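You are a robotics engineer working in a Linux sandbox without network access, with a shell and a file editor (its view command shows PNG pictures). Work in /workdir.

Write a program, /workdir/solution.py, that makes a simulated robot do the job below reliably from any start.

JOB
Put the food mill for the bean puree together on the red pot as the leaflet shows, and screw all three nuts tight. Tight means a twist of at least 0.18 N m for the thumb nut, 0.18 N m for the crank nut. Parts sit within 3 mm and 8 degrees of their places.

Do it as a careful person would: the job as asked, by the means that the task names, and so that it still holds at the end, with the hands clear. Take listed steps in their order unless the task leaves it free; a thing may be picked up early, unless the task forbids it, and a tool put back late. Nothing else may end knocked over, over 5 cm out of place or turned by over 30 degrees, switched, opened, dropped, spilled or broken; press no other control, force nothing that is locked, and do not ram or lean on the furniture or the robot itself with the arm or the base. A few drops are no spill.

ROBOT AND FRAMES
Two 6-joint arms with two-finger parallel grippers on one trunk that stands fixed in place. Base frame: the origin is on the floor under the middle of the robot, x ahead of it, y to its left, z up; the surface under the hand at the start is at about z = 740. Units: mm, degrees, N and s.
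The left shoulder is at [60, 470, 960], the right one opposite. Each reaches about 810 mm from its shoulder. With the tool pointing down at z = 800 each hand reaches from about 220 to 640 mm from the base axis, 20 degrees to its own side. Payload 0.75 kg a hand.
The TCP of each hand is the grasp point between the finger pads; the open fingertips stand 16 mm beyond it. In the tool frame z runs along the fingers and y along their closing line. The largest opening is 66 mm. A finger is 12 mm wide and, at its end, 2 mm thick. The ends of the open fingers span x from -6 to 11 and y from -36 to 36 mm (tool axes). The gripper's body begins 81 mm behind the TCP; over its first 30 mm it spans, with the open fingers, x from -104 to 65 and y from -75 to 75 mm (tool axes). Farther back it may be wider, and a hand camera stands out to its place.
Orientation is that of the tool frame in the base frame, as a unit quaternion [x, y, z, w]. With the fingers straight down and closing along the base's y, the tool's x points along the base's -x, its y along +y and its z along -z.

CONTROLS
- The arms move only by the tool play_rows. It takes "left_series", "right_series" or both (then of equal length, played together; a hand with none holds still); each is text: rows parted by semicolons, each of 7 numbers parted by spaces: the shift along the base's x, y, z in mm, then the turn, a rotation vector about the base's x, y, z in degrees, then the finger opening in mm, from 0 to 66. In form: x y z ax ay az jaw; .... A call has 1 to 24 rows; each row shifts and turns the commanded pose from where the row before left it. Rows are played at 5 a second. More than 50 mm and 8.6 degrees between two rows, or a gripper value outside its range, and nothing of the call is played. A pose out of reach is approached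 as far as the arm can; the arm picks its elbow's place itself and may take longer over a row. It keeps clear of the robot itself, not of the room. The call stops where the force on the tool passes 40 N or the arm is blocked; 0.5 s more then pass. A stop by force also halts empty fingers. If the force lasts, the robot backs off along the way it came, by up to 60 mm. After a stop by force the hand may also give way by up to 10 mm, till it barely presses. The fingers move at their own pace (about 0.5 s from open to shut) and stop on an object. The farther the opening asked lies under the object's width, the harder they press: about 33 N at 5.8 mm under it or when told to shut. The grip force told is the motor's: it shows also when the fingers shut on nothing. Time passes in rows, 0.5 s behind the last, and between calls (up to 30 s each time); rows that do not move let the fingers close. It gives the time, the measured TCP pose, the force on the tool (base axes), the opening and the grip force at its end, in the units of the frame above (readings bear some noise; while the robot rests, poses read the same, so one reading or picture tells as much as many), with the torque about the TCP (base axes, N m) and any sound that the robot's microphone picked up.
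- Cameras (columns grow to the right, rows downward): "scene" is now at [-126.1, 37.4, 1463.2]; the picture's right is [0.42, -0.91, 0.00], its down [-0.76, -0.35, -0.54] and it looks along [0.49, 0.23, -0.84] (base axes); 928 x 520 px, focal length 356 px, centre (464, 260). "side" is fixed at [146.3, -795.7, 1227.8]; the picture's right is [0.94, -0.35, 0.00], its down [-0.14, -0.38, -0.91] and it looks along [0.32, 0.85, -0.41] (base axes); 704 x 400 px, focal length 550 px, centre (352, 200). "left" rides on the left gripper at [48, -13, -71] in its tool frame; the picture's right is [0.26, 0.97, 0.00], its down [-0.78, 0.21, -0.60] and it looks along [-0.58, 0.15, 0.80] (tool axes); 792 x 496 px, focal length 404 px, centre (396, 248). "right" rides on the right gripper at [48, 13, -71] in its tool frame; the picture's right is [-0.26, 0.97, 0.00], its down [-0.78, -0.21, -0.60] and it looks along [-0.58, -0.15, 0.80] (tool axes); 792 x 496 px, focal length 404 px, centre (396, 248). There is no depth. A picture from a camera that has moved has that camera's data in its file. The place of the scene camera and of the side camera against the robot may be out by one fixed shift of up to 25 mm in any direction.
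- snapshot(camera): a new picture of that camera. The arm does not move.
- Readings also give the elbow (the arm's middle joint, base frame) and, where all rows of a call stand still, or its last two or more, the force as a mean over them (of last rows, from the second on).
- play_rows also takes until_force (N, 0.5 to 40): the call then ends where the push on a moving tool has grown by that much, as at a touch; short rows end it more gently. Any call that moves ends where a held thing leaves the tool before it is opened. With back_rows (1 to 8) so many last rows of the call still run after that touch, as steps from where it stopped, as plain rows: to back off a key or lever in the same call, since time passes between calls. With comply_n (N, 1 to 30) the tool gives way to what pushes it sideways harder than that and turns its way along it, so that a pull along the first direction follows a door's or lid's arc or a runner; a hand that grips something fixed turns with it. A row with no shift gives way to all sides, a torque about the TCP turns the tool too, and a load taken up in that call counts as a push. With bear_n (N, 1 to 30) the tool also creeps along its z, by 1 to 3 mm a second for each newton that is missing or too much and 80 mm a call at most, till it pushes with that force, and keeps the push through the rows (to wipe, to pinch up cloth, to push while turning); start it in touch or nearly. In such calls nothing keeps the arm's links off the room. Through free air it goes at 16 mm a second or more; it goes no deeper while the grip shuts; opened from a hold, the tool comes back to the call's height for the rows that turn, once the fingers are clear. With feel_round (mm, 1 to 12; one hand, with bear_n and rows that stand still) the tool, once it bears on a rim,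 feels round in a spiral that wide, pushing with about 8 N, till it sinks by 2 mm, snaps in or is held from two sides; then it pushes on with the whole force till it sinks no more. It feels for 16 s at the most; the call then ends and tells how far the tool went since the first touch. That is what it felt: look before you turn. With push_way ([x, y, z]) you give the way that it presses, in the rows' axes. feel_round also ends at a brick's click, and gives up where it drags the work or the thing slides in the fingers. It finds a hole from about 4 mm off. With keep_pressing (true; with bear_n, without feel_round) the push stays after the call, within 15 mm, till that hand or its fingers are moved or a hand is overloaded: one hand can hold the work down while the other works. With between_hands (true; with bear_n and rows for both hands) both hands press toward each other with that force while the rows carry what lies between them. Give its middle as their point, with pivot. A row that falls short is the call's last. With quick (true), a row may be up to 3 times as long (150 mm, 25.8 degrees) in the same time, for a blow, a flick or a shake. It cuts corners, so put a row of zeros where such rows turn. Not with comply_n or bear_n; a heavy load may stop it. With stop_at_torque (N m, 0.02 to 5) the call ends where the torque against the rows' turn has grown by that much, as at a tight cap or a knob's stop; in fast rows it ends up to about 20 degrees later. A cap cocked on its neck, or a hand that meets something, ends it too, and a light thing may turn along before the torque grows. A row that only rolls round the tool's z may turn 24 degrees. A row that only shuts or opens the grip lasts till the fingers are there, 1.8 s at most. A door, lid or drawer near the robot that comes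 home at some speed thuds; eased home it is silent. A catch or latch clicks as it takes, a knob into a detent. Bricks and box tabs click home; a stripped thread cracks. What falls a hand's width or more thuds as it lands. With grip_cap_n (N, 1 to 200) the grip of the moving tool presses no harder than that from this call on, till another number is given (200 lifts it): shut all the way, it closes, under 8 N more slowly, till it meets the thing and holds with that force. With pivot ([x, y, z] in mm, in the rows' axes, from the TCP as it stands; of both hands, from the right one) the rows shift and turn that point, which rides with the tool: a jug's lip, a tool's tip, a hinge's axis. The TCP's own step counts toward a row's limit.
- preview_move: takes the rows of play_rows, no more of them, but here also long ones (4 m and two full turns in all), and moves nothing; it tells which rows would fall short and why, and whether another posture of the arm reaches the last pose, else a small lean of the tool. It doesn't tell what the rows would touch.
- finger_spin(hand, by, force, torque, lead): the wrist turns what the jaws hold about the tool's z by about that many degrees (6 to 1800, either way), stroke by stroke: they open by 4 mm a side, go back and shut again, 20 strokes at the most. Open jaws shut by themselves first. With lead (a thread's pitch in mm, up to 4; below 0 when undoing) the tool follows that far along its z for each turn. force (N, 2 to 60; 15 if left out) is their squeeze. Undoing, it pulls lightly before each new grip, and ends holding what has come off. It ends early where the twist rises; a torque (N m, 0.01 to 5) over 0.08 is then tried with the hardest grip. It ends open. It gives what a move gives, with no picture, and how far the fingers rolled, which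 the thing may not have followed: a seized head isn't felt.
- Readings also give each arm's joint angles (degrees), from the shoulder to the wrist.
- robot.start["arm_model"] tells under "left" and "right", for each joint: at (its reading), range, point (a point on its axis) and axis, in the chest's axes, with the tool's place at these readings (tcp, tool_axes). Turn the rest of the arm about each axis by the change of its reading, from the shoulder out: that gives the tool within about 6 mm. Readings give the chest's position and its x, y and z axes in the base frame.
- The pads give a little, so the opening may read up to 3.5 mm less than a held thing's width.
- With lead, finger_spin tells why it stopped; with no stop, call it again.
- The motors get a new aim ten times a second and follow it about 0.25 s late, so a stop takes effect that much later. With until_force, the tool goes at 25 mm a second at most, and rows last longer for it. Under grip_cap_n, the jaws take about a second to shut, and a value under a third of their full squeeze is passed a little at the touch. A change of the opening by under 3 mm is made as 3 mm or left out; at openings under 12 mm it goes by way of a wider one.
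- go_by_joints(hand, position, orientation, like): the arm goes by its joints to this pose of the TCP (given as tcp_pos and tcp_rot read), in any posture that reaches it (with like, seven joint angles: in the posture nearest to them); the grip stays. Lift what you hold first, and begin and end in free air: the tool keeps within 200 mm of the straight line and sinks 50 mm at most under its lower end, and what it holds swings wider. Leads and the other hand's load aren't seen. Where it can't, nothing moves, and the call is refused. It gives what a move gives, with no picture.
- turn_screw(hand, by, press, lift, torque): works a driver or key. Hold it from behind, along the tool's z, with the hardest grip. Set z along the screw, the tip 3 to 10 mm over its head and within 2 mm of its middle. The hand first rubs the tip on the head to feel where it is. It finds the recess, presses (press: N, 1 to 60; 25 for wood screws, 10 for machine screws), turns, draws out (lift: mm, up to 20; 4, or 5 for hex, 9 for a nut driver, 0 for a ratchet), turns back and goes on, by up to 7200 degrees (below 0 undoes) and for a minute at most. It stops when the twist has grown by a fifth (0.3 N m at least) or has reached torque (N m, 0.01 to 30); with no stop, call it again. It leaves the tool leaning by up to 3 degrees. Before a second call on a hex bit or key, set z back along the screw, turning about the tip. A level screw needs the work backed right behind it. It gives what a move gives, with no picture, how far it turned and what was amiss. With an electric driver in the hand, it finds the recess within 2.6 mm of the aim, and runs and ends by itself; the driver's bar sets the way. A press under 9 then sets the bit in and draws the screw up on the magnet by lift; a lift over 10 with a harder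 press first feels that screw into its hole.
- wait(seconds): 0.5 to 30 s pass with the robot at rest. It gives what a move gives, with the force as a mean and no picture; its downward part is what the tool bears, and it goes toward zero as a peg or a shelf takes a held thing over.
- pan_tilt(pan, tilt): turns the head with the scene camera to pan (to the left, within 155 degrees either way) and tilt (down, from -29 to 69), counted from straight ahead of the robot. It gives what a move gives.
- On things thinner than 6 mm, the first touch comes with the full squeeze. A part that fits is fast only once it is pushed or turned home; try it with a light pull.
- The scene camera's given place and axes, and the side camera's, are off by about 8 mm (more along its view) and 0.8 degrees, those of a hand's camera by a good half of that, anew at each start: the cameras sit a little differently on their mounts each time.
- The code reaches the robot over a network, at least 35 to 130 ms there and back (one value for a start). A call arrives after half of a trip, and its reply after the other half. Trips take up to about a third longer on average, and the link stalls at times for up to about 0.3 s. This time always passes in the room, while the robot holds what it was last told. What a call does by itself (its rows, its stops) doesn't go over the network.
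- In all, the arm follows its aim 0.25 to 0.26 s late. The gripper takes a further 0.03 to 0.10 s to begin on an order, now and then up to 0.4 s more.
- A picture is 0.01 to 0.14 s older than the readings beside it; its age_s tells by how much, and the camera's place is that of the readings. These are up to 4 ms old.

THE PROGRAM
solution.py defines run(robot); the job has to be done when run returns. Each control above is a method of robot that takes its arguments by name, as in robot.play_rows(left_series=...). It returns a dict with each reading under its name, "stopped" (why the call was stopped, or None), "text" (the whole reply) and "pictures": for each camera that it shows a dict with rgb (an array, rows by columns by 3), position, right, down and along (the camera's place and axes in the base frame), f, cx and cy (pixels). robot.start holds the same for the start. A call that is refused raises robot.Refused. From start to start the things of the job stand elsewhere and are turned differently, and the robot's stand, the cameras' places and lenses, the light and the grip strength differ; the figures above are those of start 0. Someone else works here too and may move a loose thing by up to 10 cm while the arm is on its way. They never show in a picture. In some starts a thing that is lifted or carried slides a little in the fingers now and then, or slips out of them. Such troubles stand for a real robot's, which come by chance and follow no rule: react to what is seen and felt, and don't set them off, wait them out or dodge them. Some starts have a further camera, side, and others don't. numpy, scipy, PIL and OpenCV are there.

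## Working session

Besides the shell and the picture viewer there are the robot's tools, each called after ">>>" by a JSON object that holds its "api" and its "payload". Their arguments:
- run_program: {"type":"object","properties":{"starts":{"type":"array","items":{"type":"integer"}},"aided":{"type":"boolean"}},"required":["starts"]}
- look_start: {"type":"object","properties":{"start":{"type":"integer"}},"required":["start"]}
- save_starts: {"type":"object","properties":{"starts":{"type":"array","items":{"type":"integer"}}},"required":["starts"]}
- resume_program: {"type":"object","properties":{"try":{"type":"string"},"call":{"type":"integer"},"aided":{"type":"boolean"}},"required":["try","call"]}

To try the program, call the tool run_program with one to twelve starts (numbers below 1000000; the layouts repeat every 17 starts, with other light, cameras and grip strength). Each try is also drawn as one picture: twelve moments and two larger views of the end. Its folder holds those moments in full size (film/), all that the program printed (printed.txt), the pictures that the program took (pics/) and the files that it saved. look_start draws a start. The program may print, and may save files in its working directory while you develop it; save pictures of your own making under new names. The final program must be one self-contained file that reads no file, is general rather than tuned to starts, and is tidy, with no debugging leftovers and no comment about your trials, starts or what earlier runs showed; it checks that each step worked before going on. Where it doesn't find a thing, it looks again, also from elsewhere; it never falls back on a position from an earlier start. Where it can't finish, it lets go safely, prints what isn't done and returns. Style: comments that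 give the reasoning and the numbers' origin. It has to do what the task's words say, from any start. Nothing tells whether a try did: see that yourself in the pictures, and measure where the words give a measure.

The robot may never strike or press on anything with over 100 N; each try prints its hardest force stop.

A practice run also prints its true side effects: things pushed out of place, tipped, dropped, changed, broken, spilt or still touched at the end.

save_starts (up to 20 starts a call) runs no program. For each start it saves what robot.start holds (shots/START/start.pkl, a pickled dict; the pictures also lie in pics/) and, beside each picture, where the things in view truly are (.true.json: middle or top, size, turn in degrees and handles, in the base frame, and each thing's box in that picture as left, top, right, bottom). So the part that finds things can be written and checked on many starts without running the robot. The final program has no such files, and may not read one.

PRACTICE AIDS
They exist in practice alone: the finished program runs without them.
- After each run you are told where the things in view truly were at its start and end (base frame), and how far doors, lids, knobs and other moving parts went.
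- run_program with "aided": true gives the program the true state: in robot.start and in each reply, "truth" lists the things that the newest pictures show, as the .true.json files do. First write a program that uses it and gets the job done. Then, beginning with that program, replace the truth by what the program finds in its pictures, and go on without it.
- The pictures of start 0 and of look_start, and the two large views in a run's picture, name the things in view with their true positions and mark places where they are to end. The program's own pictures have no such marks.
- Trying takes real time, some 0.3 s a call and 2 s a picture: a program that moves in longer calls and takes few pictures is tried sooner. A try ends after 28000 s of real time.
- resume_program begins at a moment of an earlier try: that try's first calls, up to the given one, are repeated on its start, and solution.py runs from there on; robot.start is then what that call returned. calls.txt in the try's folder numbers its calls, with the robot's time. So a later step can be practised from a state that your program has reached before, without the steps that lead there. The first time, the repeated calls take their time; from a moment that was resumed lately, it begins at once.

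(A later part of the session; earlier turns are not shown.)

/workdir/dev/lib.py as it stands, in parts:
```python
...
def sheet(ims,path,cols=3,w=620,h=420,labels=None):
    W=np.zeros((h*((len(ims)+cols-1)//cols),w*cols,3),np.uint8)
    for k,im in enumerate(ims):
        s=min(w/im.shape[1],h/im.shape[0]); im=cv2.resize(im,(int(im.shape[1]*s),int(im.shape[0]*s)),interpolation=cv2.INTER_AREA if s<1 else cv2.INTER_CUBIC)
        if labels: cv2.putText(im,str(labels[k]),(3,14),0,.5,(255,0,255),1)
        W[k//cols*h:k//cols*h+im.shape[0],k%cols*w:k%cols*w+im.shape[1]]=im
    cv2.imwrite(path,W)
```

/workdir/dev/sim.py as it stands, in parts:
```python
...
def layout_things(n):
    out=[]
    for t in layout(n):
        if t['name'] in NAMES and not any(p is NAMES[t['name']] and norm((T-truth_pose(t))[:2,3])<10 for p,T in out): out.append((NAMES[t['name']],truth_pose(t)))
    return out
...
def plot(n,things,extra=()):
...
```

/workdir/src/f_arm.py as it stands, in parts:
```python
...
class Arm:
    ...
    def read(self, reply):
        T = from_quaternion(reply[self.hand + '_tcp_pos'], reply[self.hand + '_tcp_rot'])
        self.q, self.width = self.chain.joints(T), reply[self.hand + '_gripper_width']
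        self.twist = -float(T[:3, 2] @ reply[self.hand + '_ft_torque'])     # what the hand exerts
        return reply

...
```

```bash
cd /workdir && cat src/i_*.py src/j_*.py
```

```text
# ----------------------------------------------------------------------------------------
# Looking at things, finding them, picking them up and setting them down.
# ----------------------------------------------------------------------------------------

# How well a pose is known before a picture is taken: mm along x, y, z, then degrees.
JUST_FOUND = (30, 30, .2, .1, .1, 7)
JUST_SET_DOWN = (2.5, 2.5, .2, .1, .1, 4)
JUST_GRIPPED = (1.2, .3, .8, .7, 2, 1)
SLID_IN_GRIP = (4, .6, 4, 2, 7, 4)
GOOD_FIT = 0.42         # share of an outline on edges; a true fit has 0.5 to 0.9
GOOD_FIND = 0.12        # that share times the Finder's score; a true find has 0.15 to 0.7


class Workbench:
    def __init__(self, robot):
        self.robot, self.world = robot, World(robot.start)
        self.left, self.right = (Arm(robot, self.world, hand) for hand in ('left', 'right'))
        self.standing = []                      # the Things on the table and in the mill
        self.mill = []                          # of these, the pot and what is on it, in order
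        self.held = {'left': None, 'right': None}
        self.fingers = {hand: self.world.add(Thing(None, np.eye(4), [.1] * 6, hand))
                        for hand in self.held}
        self.table_top = None

    def room(self, *without):
        return Room(self.world, [thing for thing in self.standing if thing not in without])

    def loose(self, part):
        return [thing for thing in self.standing if thing.part is part and thing not in self.mill]

    def stand(self, part, T, sigma, rise=0., instead_of=None):
        """Note that the part stands at T from now on."""
        thing = self.world.add(Thing(part, upright(T[:3, 3], yaw_of(T)), sigma, rise=rise))
        self.standing = [other for other in self.standing if other is not instead_of] + [thing]
        self.mill = [thing if other is instead_of else other for other in self.mill]
        return thing

    # --- pictures ---

    def look(self, arm):
        """A hand camera's picture, with the fingers and their slides marked as covering it."""
        view, fingers = arm.look(), self.fingers[arm.hand]
        self.world.keep_only([*self.standing, *self.held.values(), *self.fingers.values()])
        if arm.width > 60 and len(fingers.fits) < 6:            # they tell where the camera sits
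            fit = Fit(view, finger_shape(arm.width), *self.world.expect(view, fingers))
            if fit.support > GOOD_FIT:
                self.world.learn(fingers, fit)
        to_camera = inv(self.world.mount(arm.hand))
        for corners in ([(7.8, 0, 16.2), (-1.8, 0, 16.2), (7.8, 2.5, 16.2), (-24, 6, -45),
                         (-24, 29, -45), (20.5, 29, -45), (20.5, 4, -45)],
                        [(18, 3, -28), (18, 24, -26), (31, 4, -46), (31, 32, -46), (-24, 6, -45),
                         (-24, 32, -45)]):
            for side in (1, -1):
                points = (np.array(corners) + (0, arm.width / 2, 0)) * (1, side, 1)
                view.block(carried(to_camera, points), 3)
        return view

    def covering(self, view, thing):
        """The other things that may hide some of this one, as the camera sees them."""
        if thing.hand:
            return []
        others = [other for other in self.standing
                  if other is not thing and norm(other.place - thing.place) < 300]
        others += [self.held[view.camera]] if self.held.get(view.camera) else []
        return [(other.part.shape, self.world.seen_from(view, other)) for other in others]

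    def measure(self, view, thing, least_shown=0.25):
        """Whether the picture shows the thing about where it is thought to be; learn from it."""
        fit = Fit(view, thing.part.shape, *self.world.expect(view, thing),
                  self.covering(view, thing))
        good = fit.support > GOOD_FIT and fit.shown > least_shown
        trace(self, view, thing, fit, good)
        if good:
            self.world.learn(thing, fit)
        return good

    def measure_others(self, view, without):
        """Whatever else is in plain view helps to calibrate the arm."""
        for thing in self.standing:
            T = self.world.seen_from(view, thing)
            if (thing is not without and thing not in self.mill[2:] and thing.part is not LEAFLET
                    and not thing.covered and 80 < T[2, 3] and norm(T[:3, 3]) < 420
                    and view.is_open(view.project(T[:3, 3]))):
                self.measure(view, thing, least_shown=0.6)

    def finder(self, view, without=None):
        finder = Finder(self.world, view)
        for thing in self.standing:
            if thing is not without:
                finder.explain(thing.part, thing.T)
        return finder

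    def locate(self, view, finder, part, area, former=None):
        """Search the area for the part and tell its Thing, or None. That is the `former` one
        if it hasn't moved; otherwise the former is struck off."""
        best, most = None, GOOD_FIND
        self.standing = [thing for thing in self.standing if thing is not former]
        for score, T in finder.search(part, area, None if part is LEAFLET else self.table_top):
            # Only small features tell how these two are turned, so every turn is fitted.
            for turn in range(0, part.period if part in (POT, PADDLE) else 1, 20):
                if score > most:
                    guess = self.world.add(Thing(part, T @ upright((0, 0, 0), turn), JUST_FOUND, rise=0.))
                    seen, covariance = self.world.expect(view, guess)
                    covariance[:2] = covariance[:, :2] = 0
                    covariance[[0, 1], [0, 1]] = 3. ** 2
                    fit = Fit(view, part.shape, seen, covariance, self.covering(view, guess))
                    self.world.things.remove(guess)
                    worth = score * fit.support * min(1.5 * fit.shown, 1)
                    if fit.support > GOOD_FIT + .08 and worth > most:
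                        best, most = (guess, fit), worth
        if best is None:
            return None
        guess, fit = best
        if former:
            seen, covariance = self.world.expect(view, former)
            off = yaw_of(inv(seen) @ fit.T)
            again = fit.T @ upright((0, 0, 0), wrap(off, part.period or 1e-3) - off)
            change = change_between(seen, again)
            if change @ np.linalg.solve(covariance + np.eye(6), change) < 30:
                self.standing.append(former)
                fit = Fit(view, part.shape, again, np.minimum(np.diag(np.diag(covariance)), 1.),
                          self.covering(view, former))
                trace(self, view, former, fit, True)
                self.world.learn(former, fit)
                return former
        thing = self.stand(part, guess.T, JUST_FOUND, instead_of=former)
        trace(self, view, thing, fit, True)
        self.world.learn(thing, fit)
        note('found', part.name, 'worth', most, thing.place, yaw_of(thing.T), former and former.place)
        return thing

    def missing(self):
        known = [thing.part for thing in [*self.standing, *self.held.values()] if thing]
        return [part for part in MARKS
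                for _ in range((2 if part is THUMB_NUT else 1) - known.count(part))]

    def find_missing(self, view):
        if not self.missing():
            return
        finder = self.finder(view)
        for part in self.missing():
            thing = self.locate(view, finder, part, WORK_AREA + (part is LEAFLET) * np.c_[[400, 120], [0, 0]])
            if thing:
                finder.explain(part, thing.T)

    def survey(self):
        """With both arms out of the way, the head camera sees the whole table. Check that the
        loose things are still where they were, and search for those that aren't."""
        self.park(self.left)
        self.park(self.right)
        if self.table_top is None:
            self.robot.pan_tilt(pan=14, tilt=52)                # at the middle of the work area
        view = View('scene', self.robot.snapshot(camera='scene')['pictures']['scene'])
        self.table_top = Finder(self.world, view).table_top()
        for thing in list(self.standing):
            if thing not in self.mill and thing.part is not LEAFLET:
                fit = Fit(view, thing.part.shape, *self.world.expect(view, thing),
                          self.covering(view, thing))
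                if fit.shown > .6 and fit.support < GOOD_FIT:
                    note('gone', thing.part.name, fit.support, thing.place)
                    self.standing.remove(thing)
                elif not thing.fits and fit.support > GOOD_FIT:
                    self.world.learn(thing, fit)
        self.find_missing(view)

    def sweep(self, part):
        """Search with the hands' cameras, which see what is hidden from the head."""
        for arm, other in ((self.left, self.right), (self.right, self.left)):
            self.park(other)
            inward = -np.sign(arm.chain.shoulder[1])
            for radius, angle in ((230, 55), (230, 25), (230, -5), (400, 0), (400, 28), (400, 55)):
                place = arm.chain.shoulder + radius * heading(inward * angle) + 80 * UP
                self.travel(arm, upright(place, inward * angle) @ pose(turn=(0, 15, 0)) @ DOWN)
                self.find_missing(self.look(arm))
                if part not in self.missing():
                    return

    def require(self, part, head_first=True):
        """Make sure that the part's place is known."""
        for search in (self.survey, lambda: self.sweep(part))[::1 if head_first else -1]:
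            if not self.loose(part):
                search()
        if not self.loose(part):
            raise Trouble('the %s is not found standing on the table' % part.name)

    # --- moves ---

    def lowest(self, arm, T):
        """Height of the lowest point of the hand and of what it holds, with the tool at T."""
        points, held = hand_points(round(arm.jaw)), self.held[arm.hand]
        if held:
            rings = held.part.bodies
            points = np.vstack([points] + [carried(held.T, rings[:, :3] * (1, 1, 0) + np.outer(
                rings[:, 3], heading(a))) for a in range(0, 360, 90)])
        return carried(T, points)[:, 2].min()

    def within_reach(self, arm, T, reach=REACH + 6):
        """T, drawn in toward the shoulder as far as it has to be."""
        wrist = T[:3, 3] - arm.chain.hand * T[:3, 2] - arm.chain.shoulder
        farthest = np.sqrt(max(reach ** 2 - wrist[2] ** 2, 0))
        return shifted(T, -heading(bearing(wrist)) * max(norm(wrist[:2]) - farthest, 0))

    def overhead(self, arm, T):
        """T, raised till hand and load pass over every part; the tallest stands 104 mm high."""
        top = max([self.world.table + 104] + [thing.place[2] + thing.part.height
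                                              for thing in self.mill])
        return self.within_reach(arm, shifted(T, UP * max(top + 22 - self.lowest(arm, T), 0)))

    def rise(self, arm, rest=0):
        """Straight up, out of whatever stands round the hand."""
        start, end = arm.tool, self.overhead(arm, arm.tool)
        height = end[2, 3] - start[2, 3]
        if height > 8:
            steps = np.unique(np.minimum(np.cumsum([3, 7, 14] + [24] * 12), height))
            arm.follow([self.world.joints_for(arm.hand, self.within_reach(
                arm, shifted(start, UP * step))) for step in steps], rest)

    def travel(self, arm, T, speed=40.):
        """Up, over and down to T."""
        if norm((T - arm.tool)[:2, 3]) > 25 or norm(change_between(arm.tool, T)[3:]) > 20:
            self.rise(arm)
            over = self.overhead(arm, T)
            if over[2, 3] < T[2, 3] + 5:
                return arm.swing(T, speed)
            arm.swing(over, speed, rest=1)
        arm.glide(T, speed=20.)

    def park(self, arm):
        """Out of the other arm's way and out of the head camera's view of the table."""
        side = np.sign(arm.chain.shoulder[1])
        place = arm.chain.shoulder + 250 * heading(side * 35) + 30 * UP
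        if norm(arm.tool[:3, 3] - place) > 30:
            self.travel(arm, upright(place, side * 35) @ DOWN)

    def viewpoint(self, arm, tool, place, distance):
        """The tool, turned as in `tool`, where its camera sees `place` clear of the fingers."""
        direction = np.array([-0.43, 0, 0.9])
        spot = self.world.mount(arm.hand)[:3, 3] * (1, 0, 1) + distance * direction
        return self.overhead(arm, shifted(tool, place - carried(tool, spot)))

    # --- picking up and setting down ---

    def inspect(self, arm, thing, tool):
        """Look at the thing from above with the tool turned as in `tool`. Tell its Thing, which
        is a new one if it has been moved, or None if it isn't near."""
        part = thing.part
        middle = carried(thing.T, np.r_[part.bodies[:, :2].mean(0), part.height / 2])
        self.park(self.right if arm is self.left else self.left)
        self.travel(arm, self.viewpoint(arm, tool, middle, 310 if part in (POT, BOWL, BAR) else 240))
        view = self.look(arm)
        # Someone may have moved it by up to 100 mm.
        area = thing.place[:2] + np.array([[-125], [125]])
        thing = self.locate(view, self.finder(view, thing), part, area, thing)
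        if thing:
            self.measure_others(view, thing)
        return thing

    def close_in(self, arm, thing, grasp):
        """Bring the fingers round the thing and shut them. Tells the tool's offset from the
        grasp, or None, with the hand open, if the thing isn't there."""
        grip = grasp.grip
        self.travel(arm, self.within_reach(arm, shifted(thing.T @ grasp.G, UP * 45)))
        if not self.measure(self.look(arm), thing, least_shown=0.15):
            return None
        arm.jaw = grip.opening
        arm.glide(shifted(thing.T @ grasp.G, UP * 22), PAD, speed=10.)
        arm.settle(shifted(thing.T @ grasp.G, UP * 22), PAD, within=2., tries=2)
        arm.glide(shifted(thing.T @ grasp.G, UP * 5), PAD)
        if not self.measure(self.look(arm), thing, least_shown=0.1):
            return None
        arm.glide(thing.T @ grasp.G, PAD, speed=2.5, touching=True)
        arm.settle(thing.T @ grasp.G, PAD, within=1.2, tries=2)
        offset = change_between(thing.T @ grasp.G, arm.tool)[:3] * (1, 0, 1)
        arm.grip(0)
        note('gripped', thing.part.name, arm.width, offset)
        if grip.agrees(arm.width):
            return offset
        arm.grip(grip.opening)
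        return None

    def pick(self, arm, thing, grasp):
        """Take the thing up. Tells False, with the hand empty, if it isn't where it was."""
        offset = self.close_in(arm, thing, grasp)
        if offset is None:
            self.rise(arm)
            arm.jaw = arm.OPEN
            return False
        self.standing.remove(thing)
        self.held[arm.hand] = self.world.add(Thing(thing.part, shifted(grasp.held, -offset),
                                                   JUST_GRIPPED, arm.hand))
        self.rise(arm, rest=2)
        self.check_grip(arm, self.look(arm))
        return True

    def check_grip(self, arm, view):
        """Measure how the part lies in the fingers now."""
        former = self.held[arm.hand]
        if any(grip.agrees(arm.width) for grip in former.part.grips):
            for sigma in (JUST_GRIPPED, SLID_IN_GRIP):
                held = self.world.add(Thing(former.part, former.T, sigma, arm.hand))
                if self.measure(view, held, least_shown=0.1):
                    self.held[arm.hand] = held
                    note('  in hand', change_between(inv(former.T), inv(held.T)))
                    return held
        raise Trouble('the %s is not seen in the fingers' % former.part.name)

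    def let_go(self, arm, sigma, rise=0.):
        held = self.held[arm.hand]
        T = arm.tool @ held.T
        arm.grip(arm.width + 18)
        self.held[arm.hand] = None
        thing = self.stand(held.part, T, sigma, rise)
        self.rise(arm)
        arm.jaw = arm.OPEN
        return thing

    def set_down(self, arm, there):
        """Put the held part on the table, pressing a little so that it surely stands."""
        self.travel(arm, shifted(there, UP * 20) @ inv(self.held[arm.hand].T), speed=30.)
        held = self.check_grip(arm, self.look(arm)).T
        arm.glide(shifted(there, UP * 6) @ inv(held), held[:3, 3])
        arm.glide(shifted(there, UP * -3.5) @ inv(held), held[:3, 3], speed=2., touching=True)
        note('set down', (arm.tool @ held - there)[2, 3])
        return self.let_go(arm, JUST_SET_DOWN)


# ----------------------------------------------------------------------------------------
# Putting the mill together.
# ----------------------------------------------------------------------------------------

# For each part: what centres it, the height above its seat where it is clear of everything
# below, and the height where the close fit begins. All follow from the parts' sizes.
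FITS = {BOWL: (POT, 59, 12), SIEVE: (BOWL, 98, 8), PADDLE: (SIEVE, 95, 15.8),
        BUSH: (PADDLE, 75, 61), BAR: (BOWL, 33, 22.7), THUMB_NUT: (BOWL, 23, 12.7),
        CRANK: (PADDLE, 22.2, 8.1), CRANK_NUT: (PADDLE, 38, 13.6)}
MAY_HAVE_SHIFTED = (1.2, 1.2, .3, .5, .5, 1.5)
JUST_FITTED = (1., 1., 1., 1., 1., 2.)


class Assembly(Workbench):
    def __init__(self, robot):
        super().__init__(robot)
        self.mill = []                          # the pot and what is already on it, in order

    def in_mill(self, part):
        return [thing for thing in self.mill if thing.part is part]

    def loose(self, part):
        return [thing for thing in self.standing if thing.part is part and thing not in self.mill]

    def renew_mill(self, sigma=MAY_HAVE_SHIFTED):
        """The parts have play, so after a touch their poses are measured afresh."""
        for i, former in enumerate(self.mill):
            rise = former.rise if former.part is POT else None
            self.mill[i] = self.stand(former.part, former.T, sigma, rise, instead_of=former)

    def seats(self, part):
        """The poses that the part may take, in the frame of the part that centres it."""
        carrier = FITS[part][0]
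        rise = UP * (SEAT[part] - SEAT.get(carrier, 0))
        if part is THUMB_NUT:
            studs = [pose(rise + (x, 0, 0)) for x in (STUD, -STUD)]
            taken = [inv(self.in_mill(BOWL)[0].T) @ nut.T for nut in self.in_mill(THUMB_NUT)]
            return [T for T in studs if all(T[0, 3] * nut[0, 3] < 0 for nut in taken)][:1]
        if part is PADDLE:                      # the leaflet has its blade's gap under the bar
            turn = yaw_of(self.in_mill(BOWL)[0].T) - yaw_of(self.in_mill(SIEVE)[0].T)
            return [upright(rise, turn), upright(rise, turn + 180)]
        return [pose(rise)]

    def on_carrier(self, part, seat):
        return self.in_mill(FITS[part][0])[0].T @ seat

    # --- fetching ---

    def spots(self, part):
        """Places on the table to put the part, best first: in the left hand's reach and free."""
        room, found = self.room(), []
        for x in np.arange(200, 640, 14.):
            for y in np.arange(-200, 640, 14.):
                spot = np.array([x, y, self.world.table])
                away = [norm((spot - arm.chain.shoulder)[:2]) for arm in (self.left, self.right)]
                if not 230 < away[0] < 570 or not self.is_table(spot):
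                    continue
                apart = np.hypot(*(room.rings[:, :2] - spot[:2]).T) - room.rings[:, 3]
                gap = min(apart.min(), x - PLATFORM[0]) - part.bodies[0, 3]
                if gap > 10:
                    found.append((max(45 - gap, 0) / 2 + max(away[0] - 530, 0) / 8
                                  + max(away[1] - 540, 0) / 12, spot))
        return sorted(found, key=lambda entry: entry[0])

    def plan(self, thing):
        """The arm and the grasp to take the thing with, and where to put it down on the way."""
        part, room = thing.part, self.room(without=thing)
        seat = self.on_carrier(part, self.seats(part)[0])
        grasp = fitting_grasp(room, part, thing.T, seat)
        if grasp:
            return self.left, grasp, None
        spots = self.spots(part)
        for arm in sorted((self.left, self.right),
                          key=lambda arm: norm(thing.place - arm.chain.shoulder)):
            carry = plan_carry(room, arm.hand, part, thing.T, spots,
                               lambda there: fitting_grasp(room, part, there, seat))
            if carry:
                return arm, *carry
        raise Trouble('no way is found to take up the %s' % part.name)

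    def fetch(self, part):
        """Get the part into the left hand, upright."""
        for _ in range(8):
            thing = min(self.loose(part), key=lambda t: norm(t.place - self.left.chain.shoulder))
            arm, grasp, there = self.plan(thing)
            self.park(self.right if arm is self.left else self.left)
            thing = self.inspect(arm, thing, thing.T @ grasp.G)
            other, grasp, there = self.plan(thing)
            note('plan', part.name, other.hand, grasp.yaw, grasp.tilt, grasp.lean, there is not None and there[:2, 3])
            if other is not arm or not self.pick(arm, thing, grasp):
                continue
            self.rise(arm, rest=2)
            self.check_grip(arm, self.look(arm))
            if there is None:
                return
            self.set_down(arm, there)
        raise Trouble('the %s could not be taken up' % part.name)

    # --- fitting ---

    def measure_mill(self, view):
        return [thing.part for thing in self.mill if self.measure(view, thing, least_shown=0.12)]

    def goal(self, part, seat, height, aside=(0, 0, 0)):
        """The tool's pose that holds the part so high above its seat."""
        T = self.on_carrier(part, seat) @ pose(UP * height)
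        return shifted(T, aside) @ inv(self.held['left'].T)

    def offset(self, part, seat):
        """Where the held part is in the frame of its seat."""
        return change_between(self.on_carrier(part, seat), self.left.tool @ self.held['left'].T)

    def approach(self, part):
        """Bring the held part to just above its close fit; tell the seat chosen."""
        arm, (_, clear, tight) = self.left, FITS[part]
        choices = [best_turn(self.room(), part, self.on_carrier(part, seat), self.held['left'].T,
                             arm.width + 14) for seat in self.seats(part)]
        seat = inv(self.on_carrier(part, np.eye(4))) @ min(choices, key=lambda c: c[0])[1]
        # From a little behind, the camera sees past the held part to its seat.
        behind = self.goal(part, seat, 0)[:3, 0] * (12 + part.bodies[0, 3])
        self.travel(arm, self.overhead(arm, self.goal(part, seat, clear + 20, behind)), speed=30.)
        view = self.look(arm)
        self.check_grip(arm, view)
        note('seen', [p.name for p in self.measure_mill(view)])
        point = self.held['left'].T[:3, 3]
        arm.glide(self.within_reach(arm, self.goal(part, seat, clear + 12)), point, speed=12.)
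        self.measure_mill(self.look(arm))
        arm.settle(self.within_reach(arm, self.goal(part, seat, clear + 12)), point, within=1.5, tries=2)
        arm.glide(self.goal(part, seat, tight + 5), point, speed=8.)
        return seat

    def line_up(self, part, seat):
        arm, tight = self.left, FITS[part][2]
        view = self.look(arm)
        self.check_grip(arm, view)
        note('seen', [p.name for p in self.measure_mill(view)], self.offset(part, seat))
        done = arm.settle(self.goal(part, seat, tight + 4), self.held['left'].T[:3, 3], within=0.4)
        note('lined up', done, self.offset(part, seat))

    def push(self, part, seat, height):
        self.left.glide(self.goal(part, seat, height), self.held['left'].T[:3, 3], speed=2.5,
                        touching=True)
        note('pushed to', height, self.offset(part, seat))
        return self.offset(part, seat)[2]

    def verify(self, thing):
        arm = self.left
        self.travel(arm, self.overhead(arm, self.viewpoint(arm, arm.tool, thing.place + 20 * UP, 240)))
        note('seen', [p.name for p in self.measure_mill(self.look(arm))])
        for thing in self.mill[1:]:
            note('  ', thing.part.name, change_between(self.mill[0].T, thing.T) - np.r_[0, 0, SEAT[thing.part], 0, 0, 0])

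    def release(self, part):
        self.renew_mill()
        self.mill.append(self.let_go(self.left, JUST_FITTED, None))
        self.verify(self.mill[-1])
```

```bash
cd /workdir && cat dev/hooks.py dev/t1.py dev/sim.py dev/lib.py dev/fs.py dev/surv.py dev/t_survey.py
```

```text
# ======================= development hooks =======================
import pickle, os, time, sys
np.set_printoptions(suppress=True, linewidth=220, precision=2)
NAMES={'enamel pot':POT,'mill bowl':BOWL,'sieve disc':SIEVE,'mill paddle':PADDLE,'spacer bush':BUSH,'bridge bar':BAR,'crank':CRANK,'thumb nut':THUMB_NUT,'crank nut':CRANK_NUT}
DEV={'calls':0,'t':0,'truth':{},'n':0,'last':None}
class Proxy:
    def __init__(self,robot): self._r=robot; self.start=robot.start; self.Refused=robot.Refused
    def __getattr__(self,name):
        f=getattr(self._r,name)
        def call(**k):
            o=f(**k); DEV['calls']+=1; DEV['t']=o.get('t',DEV['t'])
            if 'left_tcp_pos' in o: DEV['last']=o
            if o.get('truth'): DEV['truth']=o['truth']
            return o
        return call
def note(*a):
    print('[%d %.0fs]'%(DEV['calls'],DEV['t']),*[np.round(x,2) if isinstance(x,(float,np.floating)) else x for x in a],flush=True)
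def truths():
    t=DEV['truth']; return t['things'] if isinstance(t,dict) else t
def show_truth(*names):
    for t in truths():
        if t['name'] in names: print('      truth',t['name'],t['centre'],'yaw',t['yaw'],'tilt',t['tilt'],t['foot_top_z'],{k:v for k,v in t.items() if k not in('name','centre','yaw','tilt','foot_top_z','size','box')})
def truth_pose(t):
    p=NAMES[t['name']]; c=np.array(t['centre'],float); c[2]=t['foot_top_z'][0]
    if p is CRANK: c-=33*heading(t['yaw'])
    return upright(c,t['yaw'])
TRACE={'view':None,'items':[]}
def flush_trace():
    v=TRACE['view']
    if v is not None and TRACE['items']:
        im=cv2.resize(TRACE['rgb'][...,::-1],None,fx=2,fy=2,interpolation=cv2.INTER_CUBIC)
        for k,(name,pix,good,sup,shown) in enumerate(TRACE['items']):
            for p in pix: cv2.circle(im,tuple(np.rint(((p+.5)*2-.5)*16).astype(int)),16,(0,255,0) if good else (255,0,255),-1,cv2.LINE_AA,4)
            cv2.putText(im,'%s %.2f %.2f'%(name,sup,shown),(8,28+26*k),0,.8,(0,200,0) if good else (255,0,255),2)
        cv2.imwrite('fit_%04d.jpg'%TRACE['call'],im,[cv2.IMWRITE_JPEG_QUALITY,85])
    TRACE['items']=[]
def trace(bench,view,thing,fit,good):
    if view is not TRACE['view']: flush_trace(); TRACE.update(view=view,rgb=view.rgb,call=DEV['calls'])
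    T0=bench.world.seen_from(view,thing)
    o=Outline(view,thing.part.shape,fit.T,bench.covering(view,thing))
    TRACE['items'].append((thing.part.name+('*' if thing.hand else ''),o.pixels,good,fit.support,fit.shown))
    with open('fits.txt','a') as f: print(DEV['calls'],view.camera,thing.part.name,'held' if thing.hand else '','OK' if good else '--','sup %.2f shown %.2f'%(fit.support,fit.shown),change_between(T0,fit.T),file=f)
def _named():
    out={k:v for k,v in globals().items() if isinstance(v,Part) or (isinstance(v,type) and v.__module__==Part.__module__)}
    for k,v in list(out.items()):
        if isinstance(v,Part):
            for i,g in enumerate(v.grips): out['%s.%d'%(k,i)]=g
    return out
def checkpoint(job,label,extra=None):
    flush_trace()
    ids={id(v):k for k,v in _named().items()}; ids[id(job.robot)]='robot'
    for _,fit in job.world.fits: fit.view.forget_pixels()
    class P(pickle.Pickler):
        def persistent_id(s,o): return ids.get(id(o))
    with open('ck_%s.pkl'%label,'wb') as f: P(f).dump((job,DEV['calls'],extra))
    note('=== checkpoint',label,'call',DEV['calls'],'cpu %.0f'%time.process_time())
def restore(robot,path):
    names=_named(); names['robot']=robot
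    class U(pickle.Unpickler):
        def persistent_load(s,k): return names[k]
    job,DEV['calls'],extra=U(open(path,'rb')).load()
    return job,extra
def truth_survey(job):
    job.park(job.left); job.park(job.right)
    job.robot.pan_tilt(pan=14,tilt=52); job.robot.snapshot(camera='scene')
    rng=np.random.default_rng(1)
    for t in truths():
        if t['name'] in NAMES:
            T=shifted(truth_pose(t),np.r_[rng.normal(0,5,2),0]); thing=job.stand(NAMES[t['name']],T,SEEN_FROM_AFAR)
            if thing.part is POT: job.mill.append(thing)
    hull=cv2.convexHull(np.vstack([bodies_at(t.part,t.T)[:,:2] for t in job.standing]).astype(np.float32))
    job.hull=hull
Assembly.is_table=lambda s,p: cv2.pointPolygonTest(s.hull,(float(p[0]),float(p[1])),True)>-10
def _fa(s,arm,view,thing): raise Trouble('not found '+thing.part.name)
if not hasattr(Workbench,'find_again'): Workbench.find_again=_fa
def run(robot):
    robot=Proxy(robot)
    try: main(robot)
    finally: flush_trace(); note('end cpu %.0f'%time.process_time())

def wiggle(job,part,seat,height,radius,turns=2):
    arm=job.left; T=job.goal(part,seat,height); n=6*turns
    pts=[radius*min(1,(i+1)/4)*heading(60*i) for i in range(n)]+[np.zeros(3)]
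    arm.follow([job.world.joints_for('left',shifted(T,p)) for p in pts],2,touching=True)
    note('wiggled',radius,job.offset(part,seat)); return job.offset(part,seat)[2]
def line_up(job,part,seat):
    arm,tight=job.left,FITS[part][2]
    view=job.look(arm); job.check_grip(arm,view)
    note('seen',[p.name for p in job.measure_mill(view)],job.offset(part,seat))
    done=arm.settle(job.goal(part,seat,tight+4),job.held['left'].T[:3,3],within=0.7,tries=3)
    note('lined up',done,job.offset(part,seat))

def tq6(arm):
    o=DEV['last']; return -float(np.dot(o['left_ft_torque'],arm.chain.tool(arm.q)[:3,2]))
def rep(job,tag,nut):
    arm=job.left; o=DEV['last']
    off=carried(arm.tool,(0,0,FINGERTIP))-nut.place
    note(tag,(o['stopped'] or '')[20:60],off,'lean %.1f q5 %.1f tq %.2f'%(180-lean_of(arm.tool),arm.rolled,tq6(arm)),'F',o['left_wrist_force'],'w',arm.width,o.get('sound',''))
def centre(job,nut,z,x=1.,within=1.2):
    arm=job.left
    new=job.world.add(Thing(nut.part,nut.T,(4,4,1.5,.3,.3,1)))
    ok=job.measure(job.look(arm),new,.1); show_truth(*NAMES_IN); note('nut',ok,new.place)
    R=upright((0,0,0),yaw_of(arm.tool@DOWN))@DOWN; pt=np.array([x,0,FINGERTIP])
    T=shifted(R,np.r_[new.place[:2],z]-carried(R,pt))
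    for i in range(2):
        e=arm.error(T,pt)
        if norm(e[:2])<within and abs(e[2])<2.5: break
        arm.glide(T,pt,rest=1); rep(job,'recentre',new)
    return new
def steps(job,nut,n,top,step=3.):
    arm=job.left; a0=arm.rolled; axis=arm.chain.tool(arm.aim)[:3,2]
    for i in range(n):
        arm.play([np.r_[0,0,0,axis*step]]); rep(job,'step lag %.1f'%(a0+step*(i+1)-arm.rolled),nut)
        if abs(tq6(arm))>top or arm.width<20: break
    job.look(arm); show_truth(*NAMES_IN)
    arm.grip(50); arm.aim[5]=arm.q[5]; rep(job,'open',nut)
def screw(job,part,lo=-166,hi=166):
    arm=job.left
    seat=job.approach(part); tight=FITS[part][2]
    line_up(job,part,seat)
    job.push(part,seat,tight-7)
    nut=job.world.add(Thing(part,arm.tool@job.held['left'].T,JUST_FITTED)); job.held['left']=None
    z=job.on_carrier(part,seat)[2,3]+6
    turns=0
    for k in range(12):
        if k:
            arm.grip(50); arm.roll(lo); rep(job,'back',nut)
            if k%2==1 or turns>5: nut=centre(job,nut,z,0,1.8)
            arm.grip(0); rep(job,'shut',nut)
        if arm.width<20: raise Trouble('lost')
        fast=min(hi,arm.rolled+max(5.4-turns,0)*360)
        if fast>arm.rolled+10:
            a=arm.rolled; o=arm.roll(fast,stop_at_torque=.12); turns+=(arm.rolled-a)/360; rep(job,'fwd %.2f'%turns,nut)
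            if o['stopped']: arm.take_over(o); continue
        if arm.rolled<hi-10:
            a=arm.rolled; o=arm.roll(hi,10,stop_at_torque=.1); turns+=(arm.rolled-a)/360; rep(job,'slow %.2f'%turns,nut)
            if o['stopped']: arm.take_over(o); break
    arm.grip(50); rep(job,'open',nut)
    along=wrap(arm.rolled+yaw_of(arm.tool@DOWN)-yaw_of(job.in_mill(BOWL)[0].T)-10,180)
    for press in (0,9,0):
        arm.roll(along); nut=centre(job,nut,z,1.5); arm.grip(0); rep(job,'shut',nut)
        if press: arm.glide(shifted(arm.tool,-UP*press),rest=1,touching=True); rep(job,'press',nut)
        steps(job,nut,14,.42)
        if press: arm.glide(shifted(arm.tool,UP*4),rest=1)
        arm.roll(along); nut=centre(job,nut,z,1.5); arm.grip(0); rep(job,'shut',nut)
        steps(job,nut,9,.6,-3.)
def main(robot):
    global NAMES_IN
    job,_=restore(robot,'/workdir/runs/013_start9/ck_bar.pkl')
    part=THUMB_NUT; NAMES_IN=('thumb nut','mill bowl')
    job.fetch(part); screw(job,part)
exec(open('/workdir/dev/lib.py').read().replace("os.path.dirname(os.path.abspath(__file__))","'/workdir/dev'"))
sys.path.insert(0,'/workdir/dev')
from layouts import layout
NAMES={'enamel pot':POT,'mill bowl':BOWL,'sieve disc':SIEVE,'mill paddle':PADDLE,'spacer bush':BUSH,'bridge bar':BAR,'crank':CRANK,'thumb nut':THUMB_NUT,'crank nut':CRANK_NUT}
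def truth_pose(t):
    p=NAMES[t['name']]; c=np.array(t['centre'],float); c[2]=t['foot_top_z'][0]
    if p is CRANK: c-=33*heading(t['yaw'])
    return upright(c,t['yaw'])
def layout_things(n):
    out=[]
    for t in layout(n):
        if t['name'] in NAMES and not any(p is NAMES[t['name']] and norm((T-truth_pose(t))[:2,3])<10 for p,T in out): out.append((NAMES[t['name']],truth_pose(t)))
    return out
def leaflet(n): return ([t for t in layout(n) if t['name']=='leaflet']+[dict(centre=[2000,0,0],yaw=0)])[0]
S=0.42
def px(p): return (int((760-p[1])*S),int((860-p[0])*S))
def plot(n,things,extra=()):
    im=np.full((int(860*S),int(1250*S),3),255,np.uint8)
    cv2.line(im,px((186,760)),px((186,-500)),(0,0,0),1)
    cv2.circle(im,px((60,470)),int(572*S),(255,150,150),1); cv2.circle(im,px((60,-470)),int(585*S),(150,150,255),1); cv2.circle(im,px((60,-470)),int(700*S),(200,200,255),1)
    L=leaflet(n); P=carried(upright(L['centre'],L['yaw']),[(-210,-96,0),(210,-96,0),(210,96,0),(-210,96,0)]); cv2.polylines(im,[np.array([px(p) for p in P])],True,(0,150,150),1)
    for col,lst in (((0,0,0),things),((0,160,0),extra)):
      for p,T in lst:
        for r in bodies_at(p,T): cv2.circle(im,px(r),int(r[3]*S),(0,0,255) if p in(POT,CRANK_NUT) and col==(0,0,0) else col,1)
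        cv2.putText(im,p.name.split()[-1][:3] if p is not THUMB_NUT else 'tn',px(T[:3,3]+(0,-14,0)),0,.35,(200,0,200),1)
    cv2.putText(im,str(n),(5,20),0,.7,(0,0,0),2)
    return im
import glob,os,pickle,json,sys
_src=os.path.join(os.path.dirname(os.path.abspath(__file__)),'..','src')
for _f in sorted(glob.glob(_src+'/[a-y]_*.py')): exec(compile(open(_f).read(),_f,'exec'))
np.set_printoptions(suppress=True,linewidth=200,precision=2)
def overlay(view,items,scale=2,crop=None,pad=25):
    """items: (shape,T,others,color)"""
    im=cv2.resize(view.rgb[...,::-1],None,fx=scale,fy=scale,interpolation=cv2.INTER_CUBIC); allp=[]
    for it in items:
        o=Outline(view,it[0],it[1],it[2] if len(it)>2 else ())
        for p in o.pixels: cv2.circle(im,tuple(np.rint(((p+.5)*scale-.5)*16).astype(int)),16,it[3] if len(it)>3 else (0,255,0),-1,cv2.LINE_AA,4)
        allp.append(o.pixels)
    allp=np.vstack(allp) if allp else []
    if crop and len(allp):
        lo=np.maximum((allp.min(0)-pad)*scale,0).astype(int); hi=((allp.max(0)+pad)*scale).astype(int); im=im[lo[1]:hi[1],lo[0]:hi[0]]
    return im
def sheet(ims,path,cols=3,w=620,h=420,labels=None):
    W=np.zeros((h*((len(ims)+cols-1)//cols),w*cols,3),np.uint8)
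    for k,im in enumerate(ims):
        s=min(w/im.shape[1],h/im.shape[0]); im=cv2.resize(im,(int(im.shape[1]*s),int(im.shape[0]*s)),interpolation=cv2.INTER_AREA if s<1 else cv2.INTER_CUBIC)
        if labels: cv2.putText(im,str(labels[k]),(3,14),0,.5,(255,0,255),1)
        W[k//cols*h:k//cols*h+im.shape[0],k%cols*w:k%cols*w+im.shape[1]]=im
    cv2.imwrite(path,W)
import sys,cv2,numpy as np,glob
# fs.py run call call ... -> /tmp/fs.png
run=glob.glob('/workdir/runs/%03d_*'%int(sys.argv[1].split(':')[0]))
if ':' in sys.argv[1]: run=[r for r in run if r.endswith('start'+sys.argv[1].split(':')[1])]
run=run[0]; ims=[]
for a in sys.argv[2:]:
    c=a.split('@'); im=cv2.imread(run+'/fit_%04d.jpg'%int(c[0]))
    if len(c)>1: x,y,w=map(int,c[1].split(',')); im=im[y:y+int(w*.626),x:x+w]
    ims.append(im)
cols=1 if len(ims)==1 else 2 if len(ims)<=4 else 3; w={1:1300,2:790,3:560}[cols]; h=int(w*.626)
W=np.zeros((h*((len(ims)+cols-1)//cols),w*cols,3),np.uint8)
for k,im in enumerate(ims):
    im=cv2.resize(im,(w,h),interpolation=cv2.INTER_AREA); cv2.putText(im,sys.argv[2+k].split('@')[0],(w-60,20),0,.6,(0,0,255),2); W[k//cols*h:k//cols*h+h,k%cols*w:k%cols*w+w]=im
cv2.imwrite('/tmp/fs.png',W)
def load_survey(path):
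    start,log=pickle.load(open(path,'rb'))
    views=[]
    for cam,p,q,w,truth in log:
        p=dict(p); p['rgb']=cv2.imdecode(p['rgb'],1)
        views.append((View(cam,p,q),truth))
    return start,views

def main(robot):
    job=Assembly(robot); log=[]
    job.park(job.left); job.park(job.right)
    job.robot.pan_tilt(pan=14,tilt=52)
    def keep(cam,arm=None):
        o=job.robot.snapshot(camera=cam); p=dict(o['pictures'][cam]); p['rgb']=cv2.imencode('.png',np.asarray(p['rgb']))[1]
        log.append((cam,p,None if arm is None else arm.q,None if arm is None else arm.width,o.get('truth')))
    keep('scene')
    for arm,bs in ((job.left,(0,-45)),(job.right,(20,52))):
        for b in bs:
            T=upright(arm.chain.shoulder+330*heading(b)+100*UP,b)@pose(turn=(0,15,0))@DOWN
            arm.swing(T); keep(arm.hand,arm)
        job.park(arm)
    start={k:v for k,v in robot.start.items()}
    start['pictures']={k:{**v,'rgb':np.zeros((8,8,3),np.uint8)} for k,v in start['pictures'].items()}
    pickle.dump((start,log),open('survey.pkl','wb'))
```

View /workdir/start0/pics/000_scene.png

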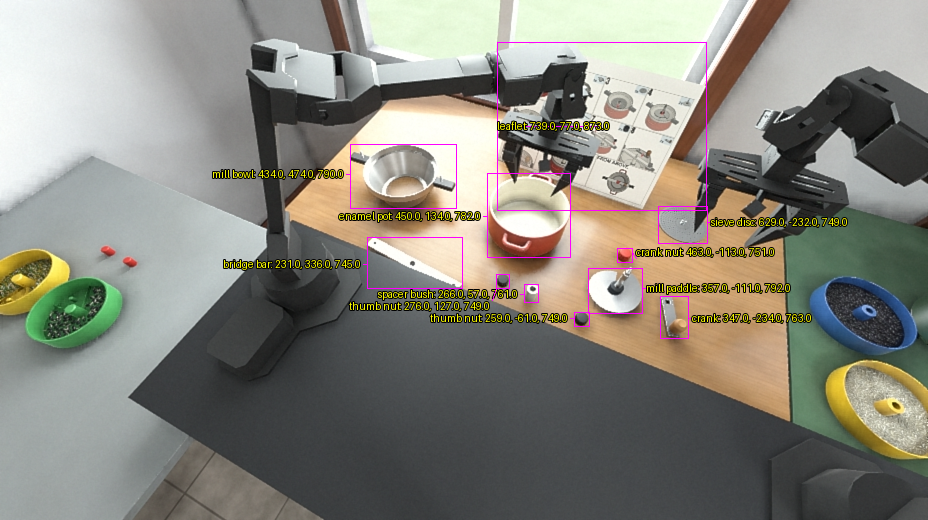

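```bash
cd /workdir && ls runs && ls runs/013_start9 | head -50 && cat dev/layouts.py && python - <<'E'
exec(open('dev/sim.py').read())
ims=[plot(n,layout_things(n)) for n in range(17)]
sheet(ims[:9],'/tmp/l1.png',3,525,361); sheet(ims[9:],'/tmp/l2.png',3,525,361)
E
```

```text
002_start6
003_start0
005_start14
006_start4
006_start6
007_start14
008_start0
009_start0
010_start9
011_start9
012_start9
013_start9
014_start9
015_start9
016_start9
017_start9
018_start0
018_start1
018_start10
018_start11
018_start2
018_start3
018_start4
018_start5
018_start6
018_start7
018_start8
018_start9
calls.txt
ck_bar.pkl
ck_bar_held.pkl
ck_bar_stuck0.pkl
ck_bar_stuck1.pkl
ck_bush.pkl
ck_bush_held.pkl
ck_paddle.pkl
film
film.png
fit_0138.jpg
fit_0142.jpg
fit_0145.jpg
fit_0148.jpg
fit_0155.jpg
fit_0158.jpg
fit_0167.jpg
fit_0170.jpg
fit_0173.jpg
fit_0177.jpg
fit_0179.jpg
fit_0181.jpg
fit_0184.jpg
fit_0198.jpg
fit_0200.jpg
fit_0203.jpg
fit_0206.jpg
fit_0211.jpg
fit_0213.jpg
fit_0215.jpg
fit_0217.jpg
fit_0228.jpg
fit_0239.jpg
fit_0252.jpg
fits.txt
pics
printed.txt
solution.py
import json,glob,numpy as np
def layout(n):
    T={}
    for m in (n,n+17):
        T1={}
        for f in glob.glob(f'/workdir/shots/{m}/pics/*.true.json'):
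            for t in json.load(open(f))['things']: T1[(t['name'],tuple(t['centre']))]=t
        T.update(T1)
    return list(T.values())
if __name__=='__main__':
  for n in range(17):
    s=''
    for t in sorted(layout(n),key=lambda t:t['name']):
        c=np.array(t['centre'][:2]); nm=t['name'].split()[-1][:4] if 'nut' not in t['name'] else t['name'][0]+'nut'
        if nm in('pan','rack','leaf') or 'inner' in t['name']: continue
        s+=' %s %d/%d'%(nm,np.hypot(*(c-(60,470))),np.hypot(*(c-(60,-470))))
    print(n,s)
```

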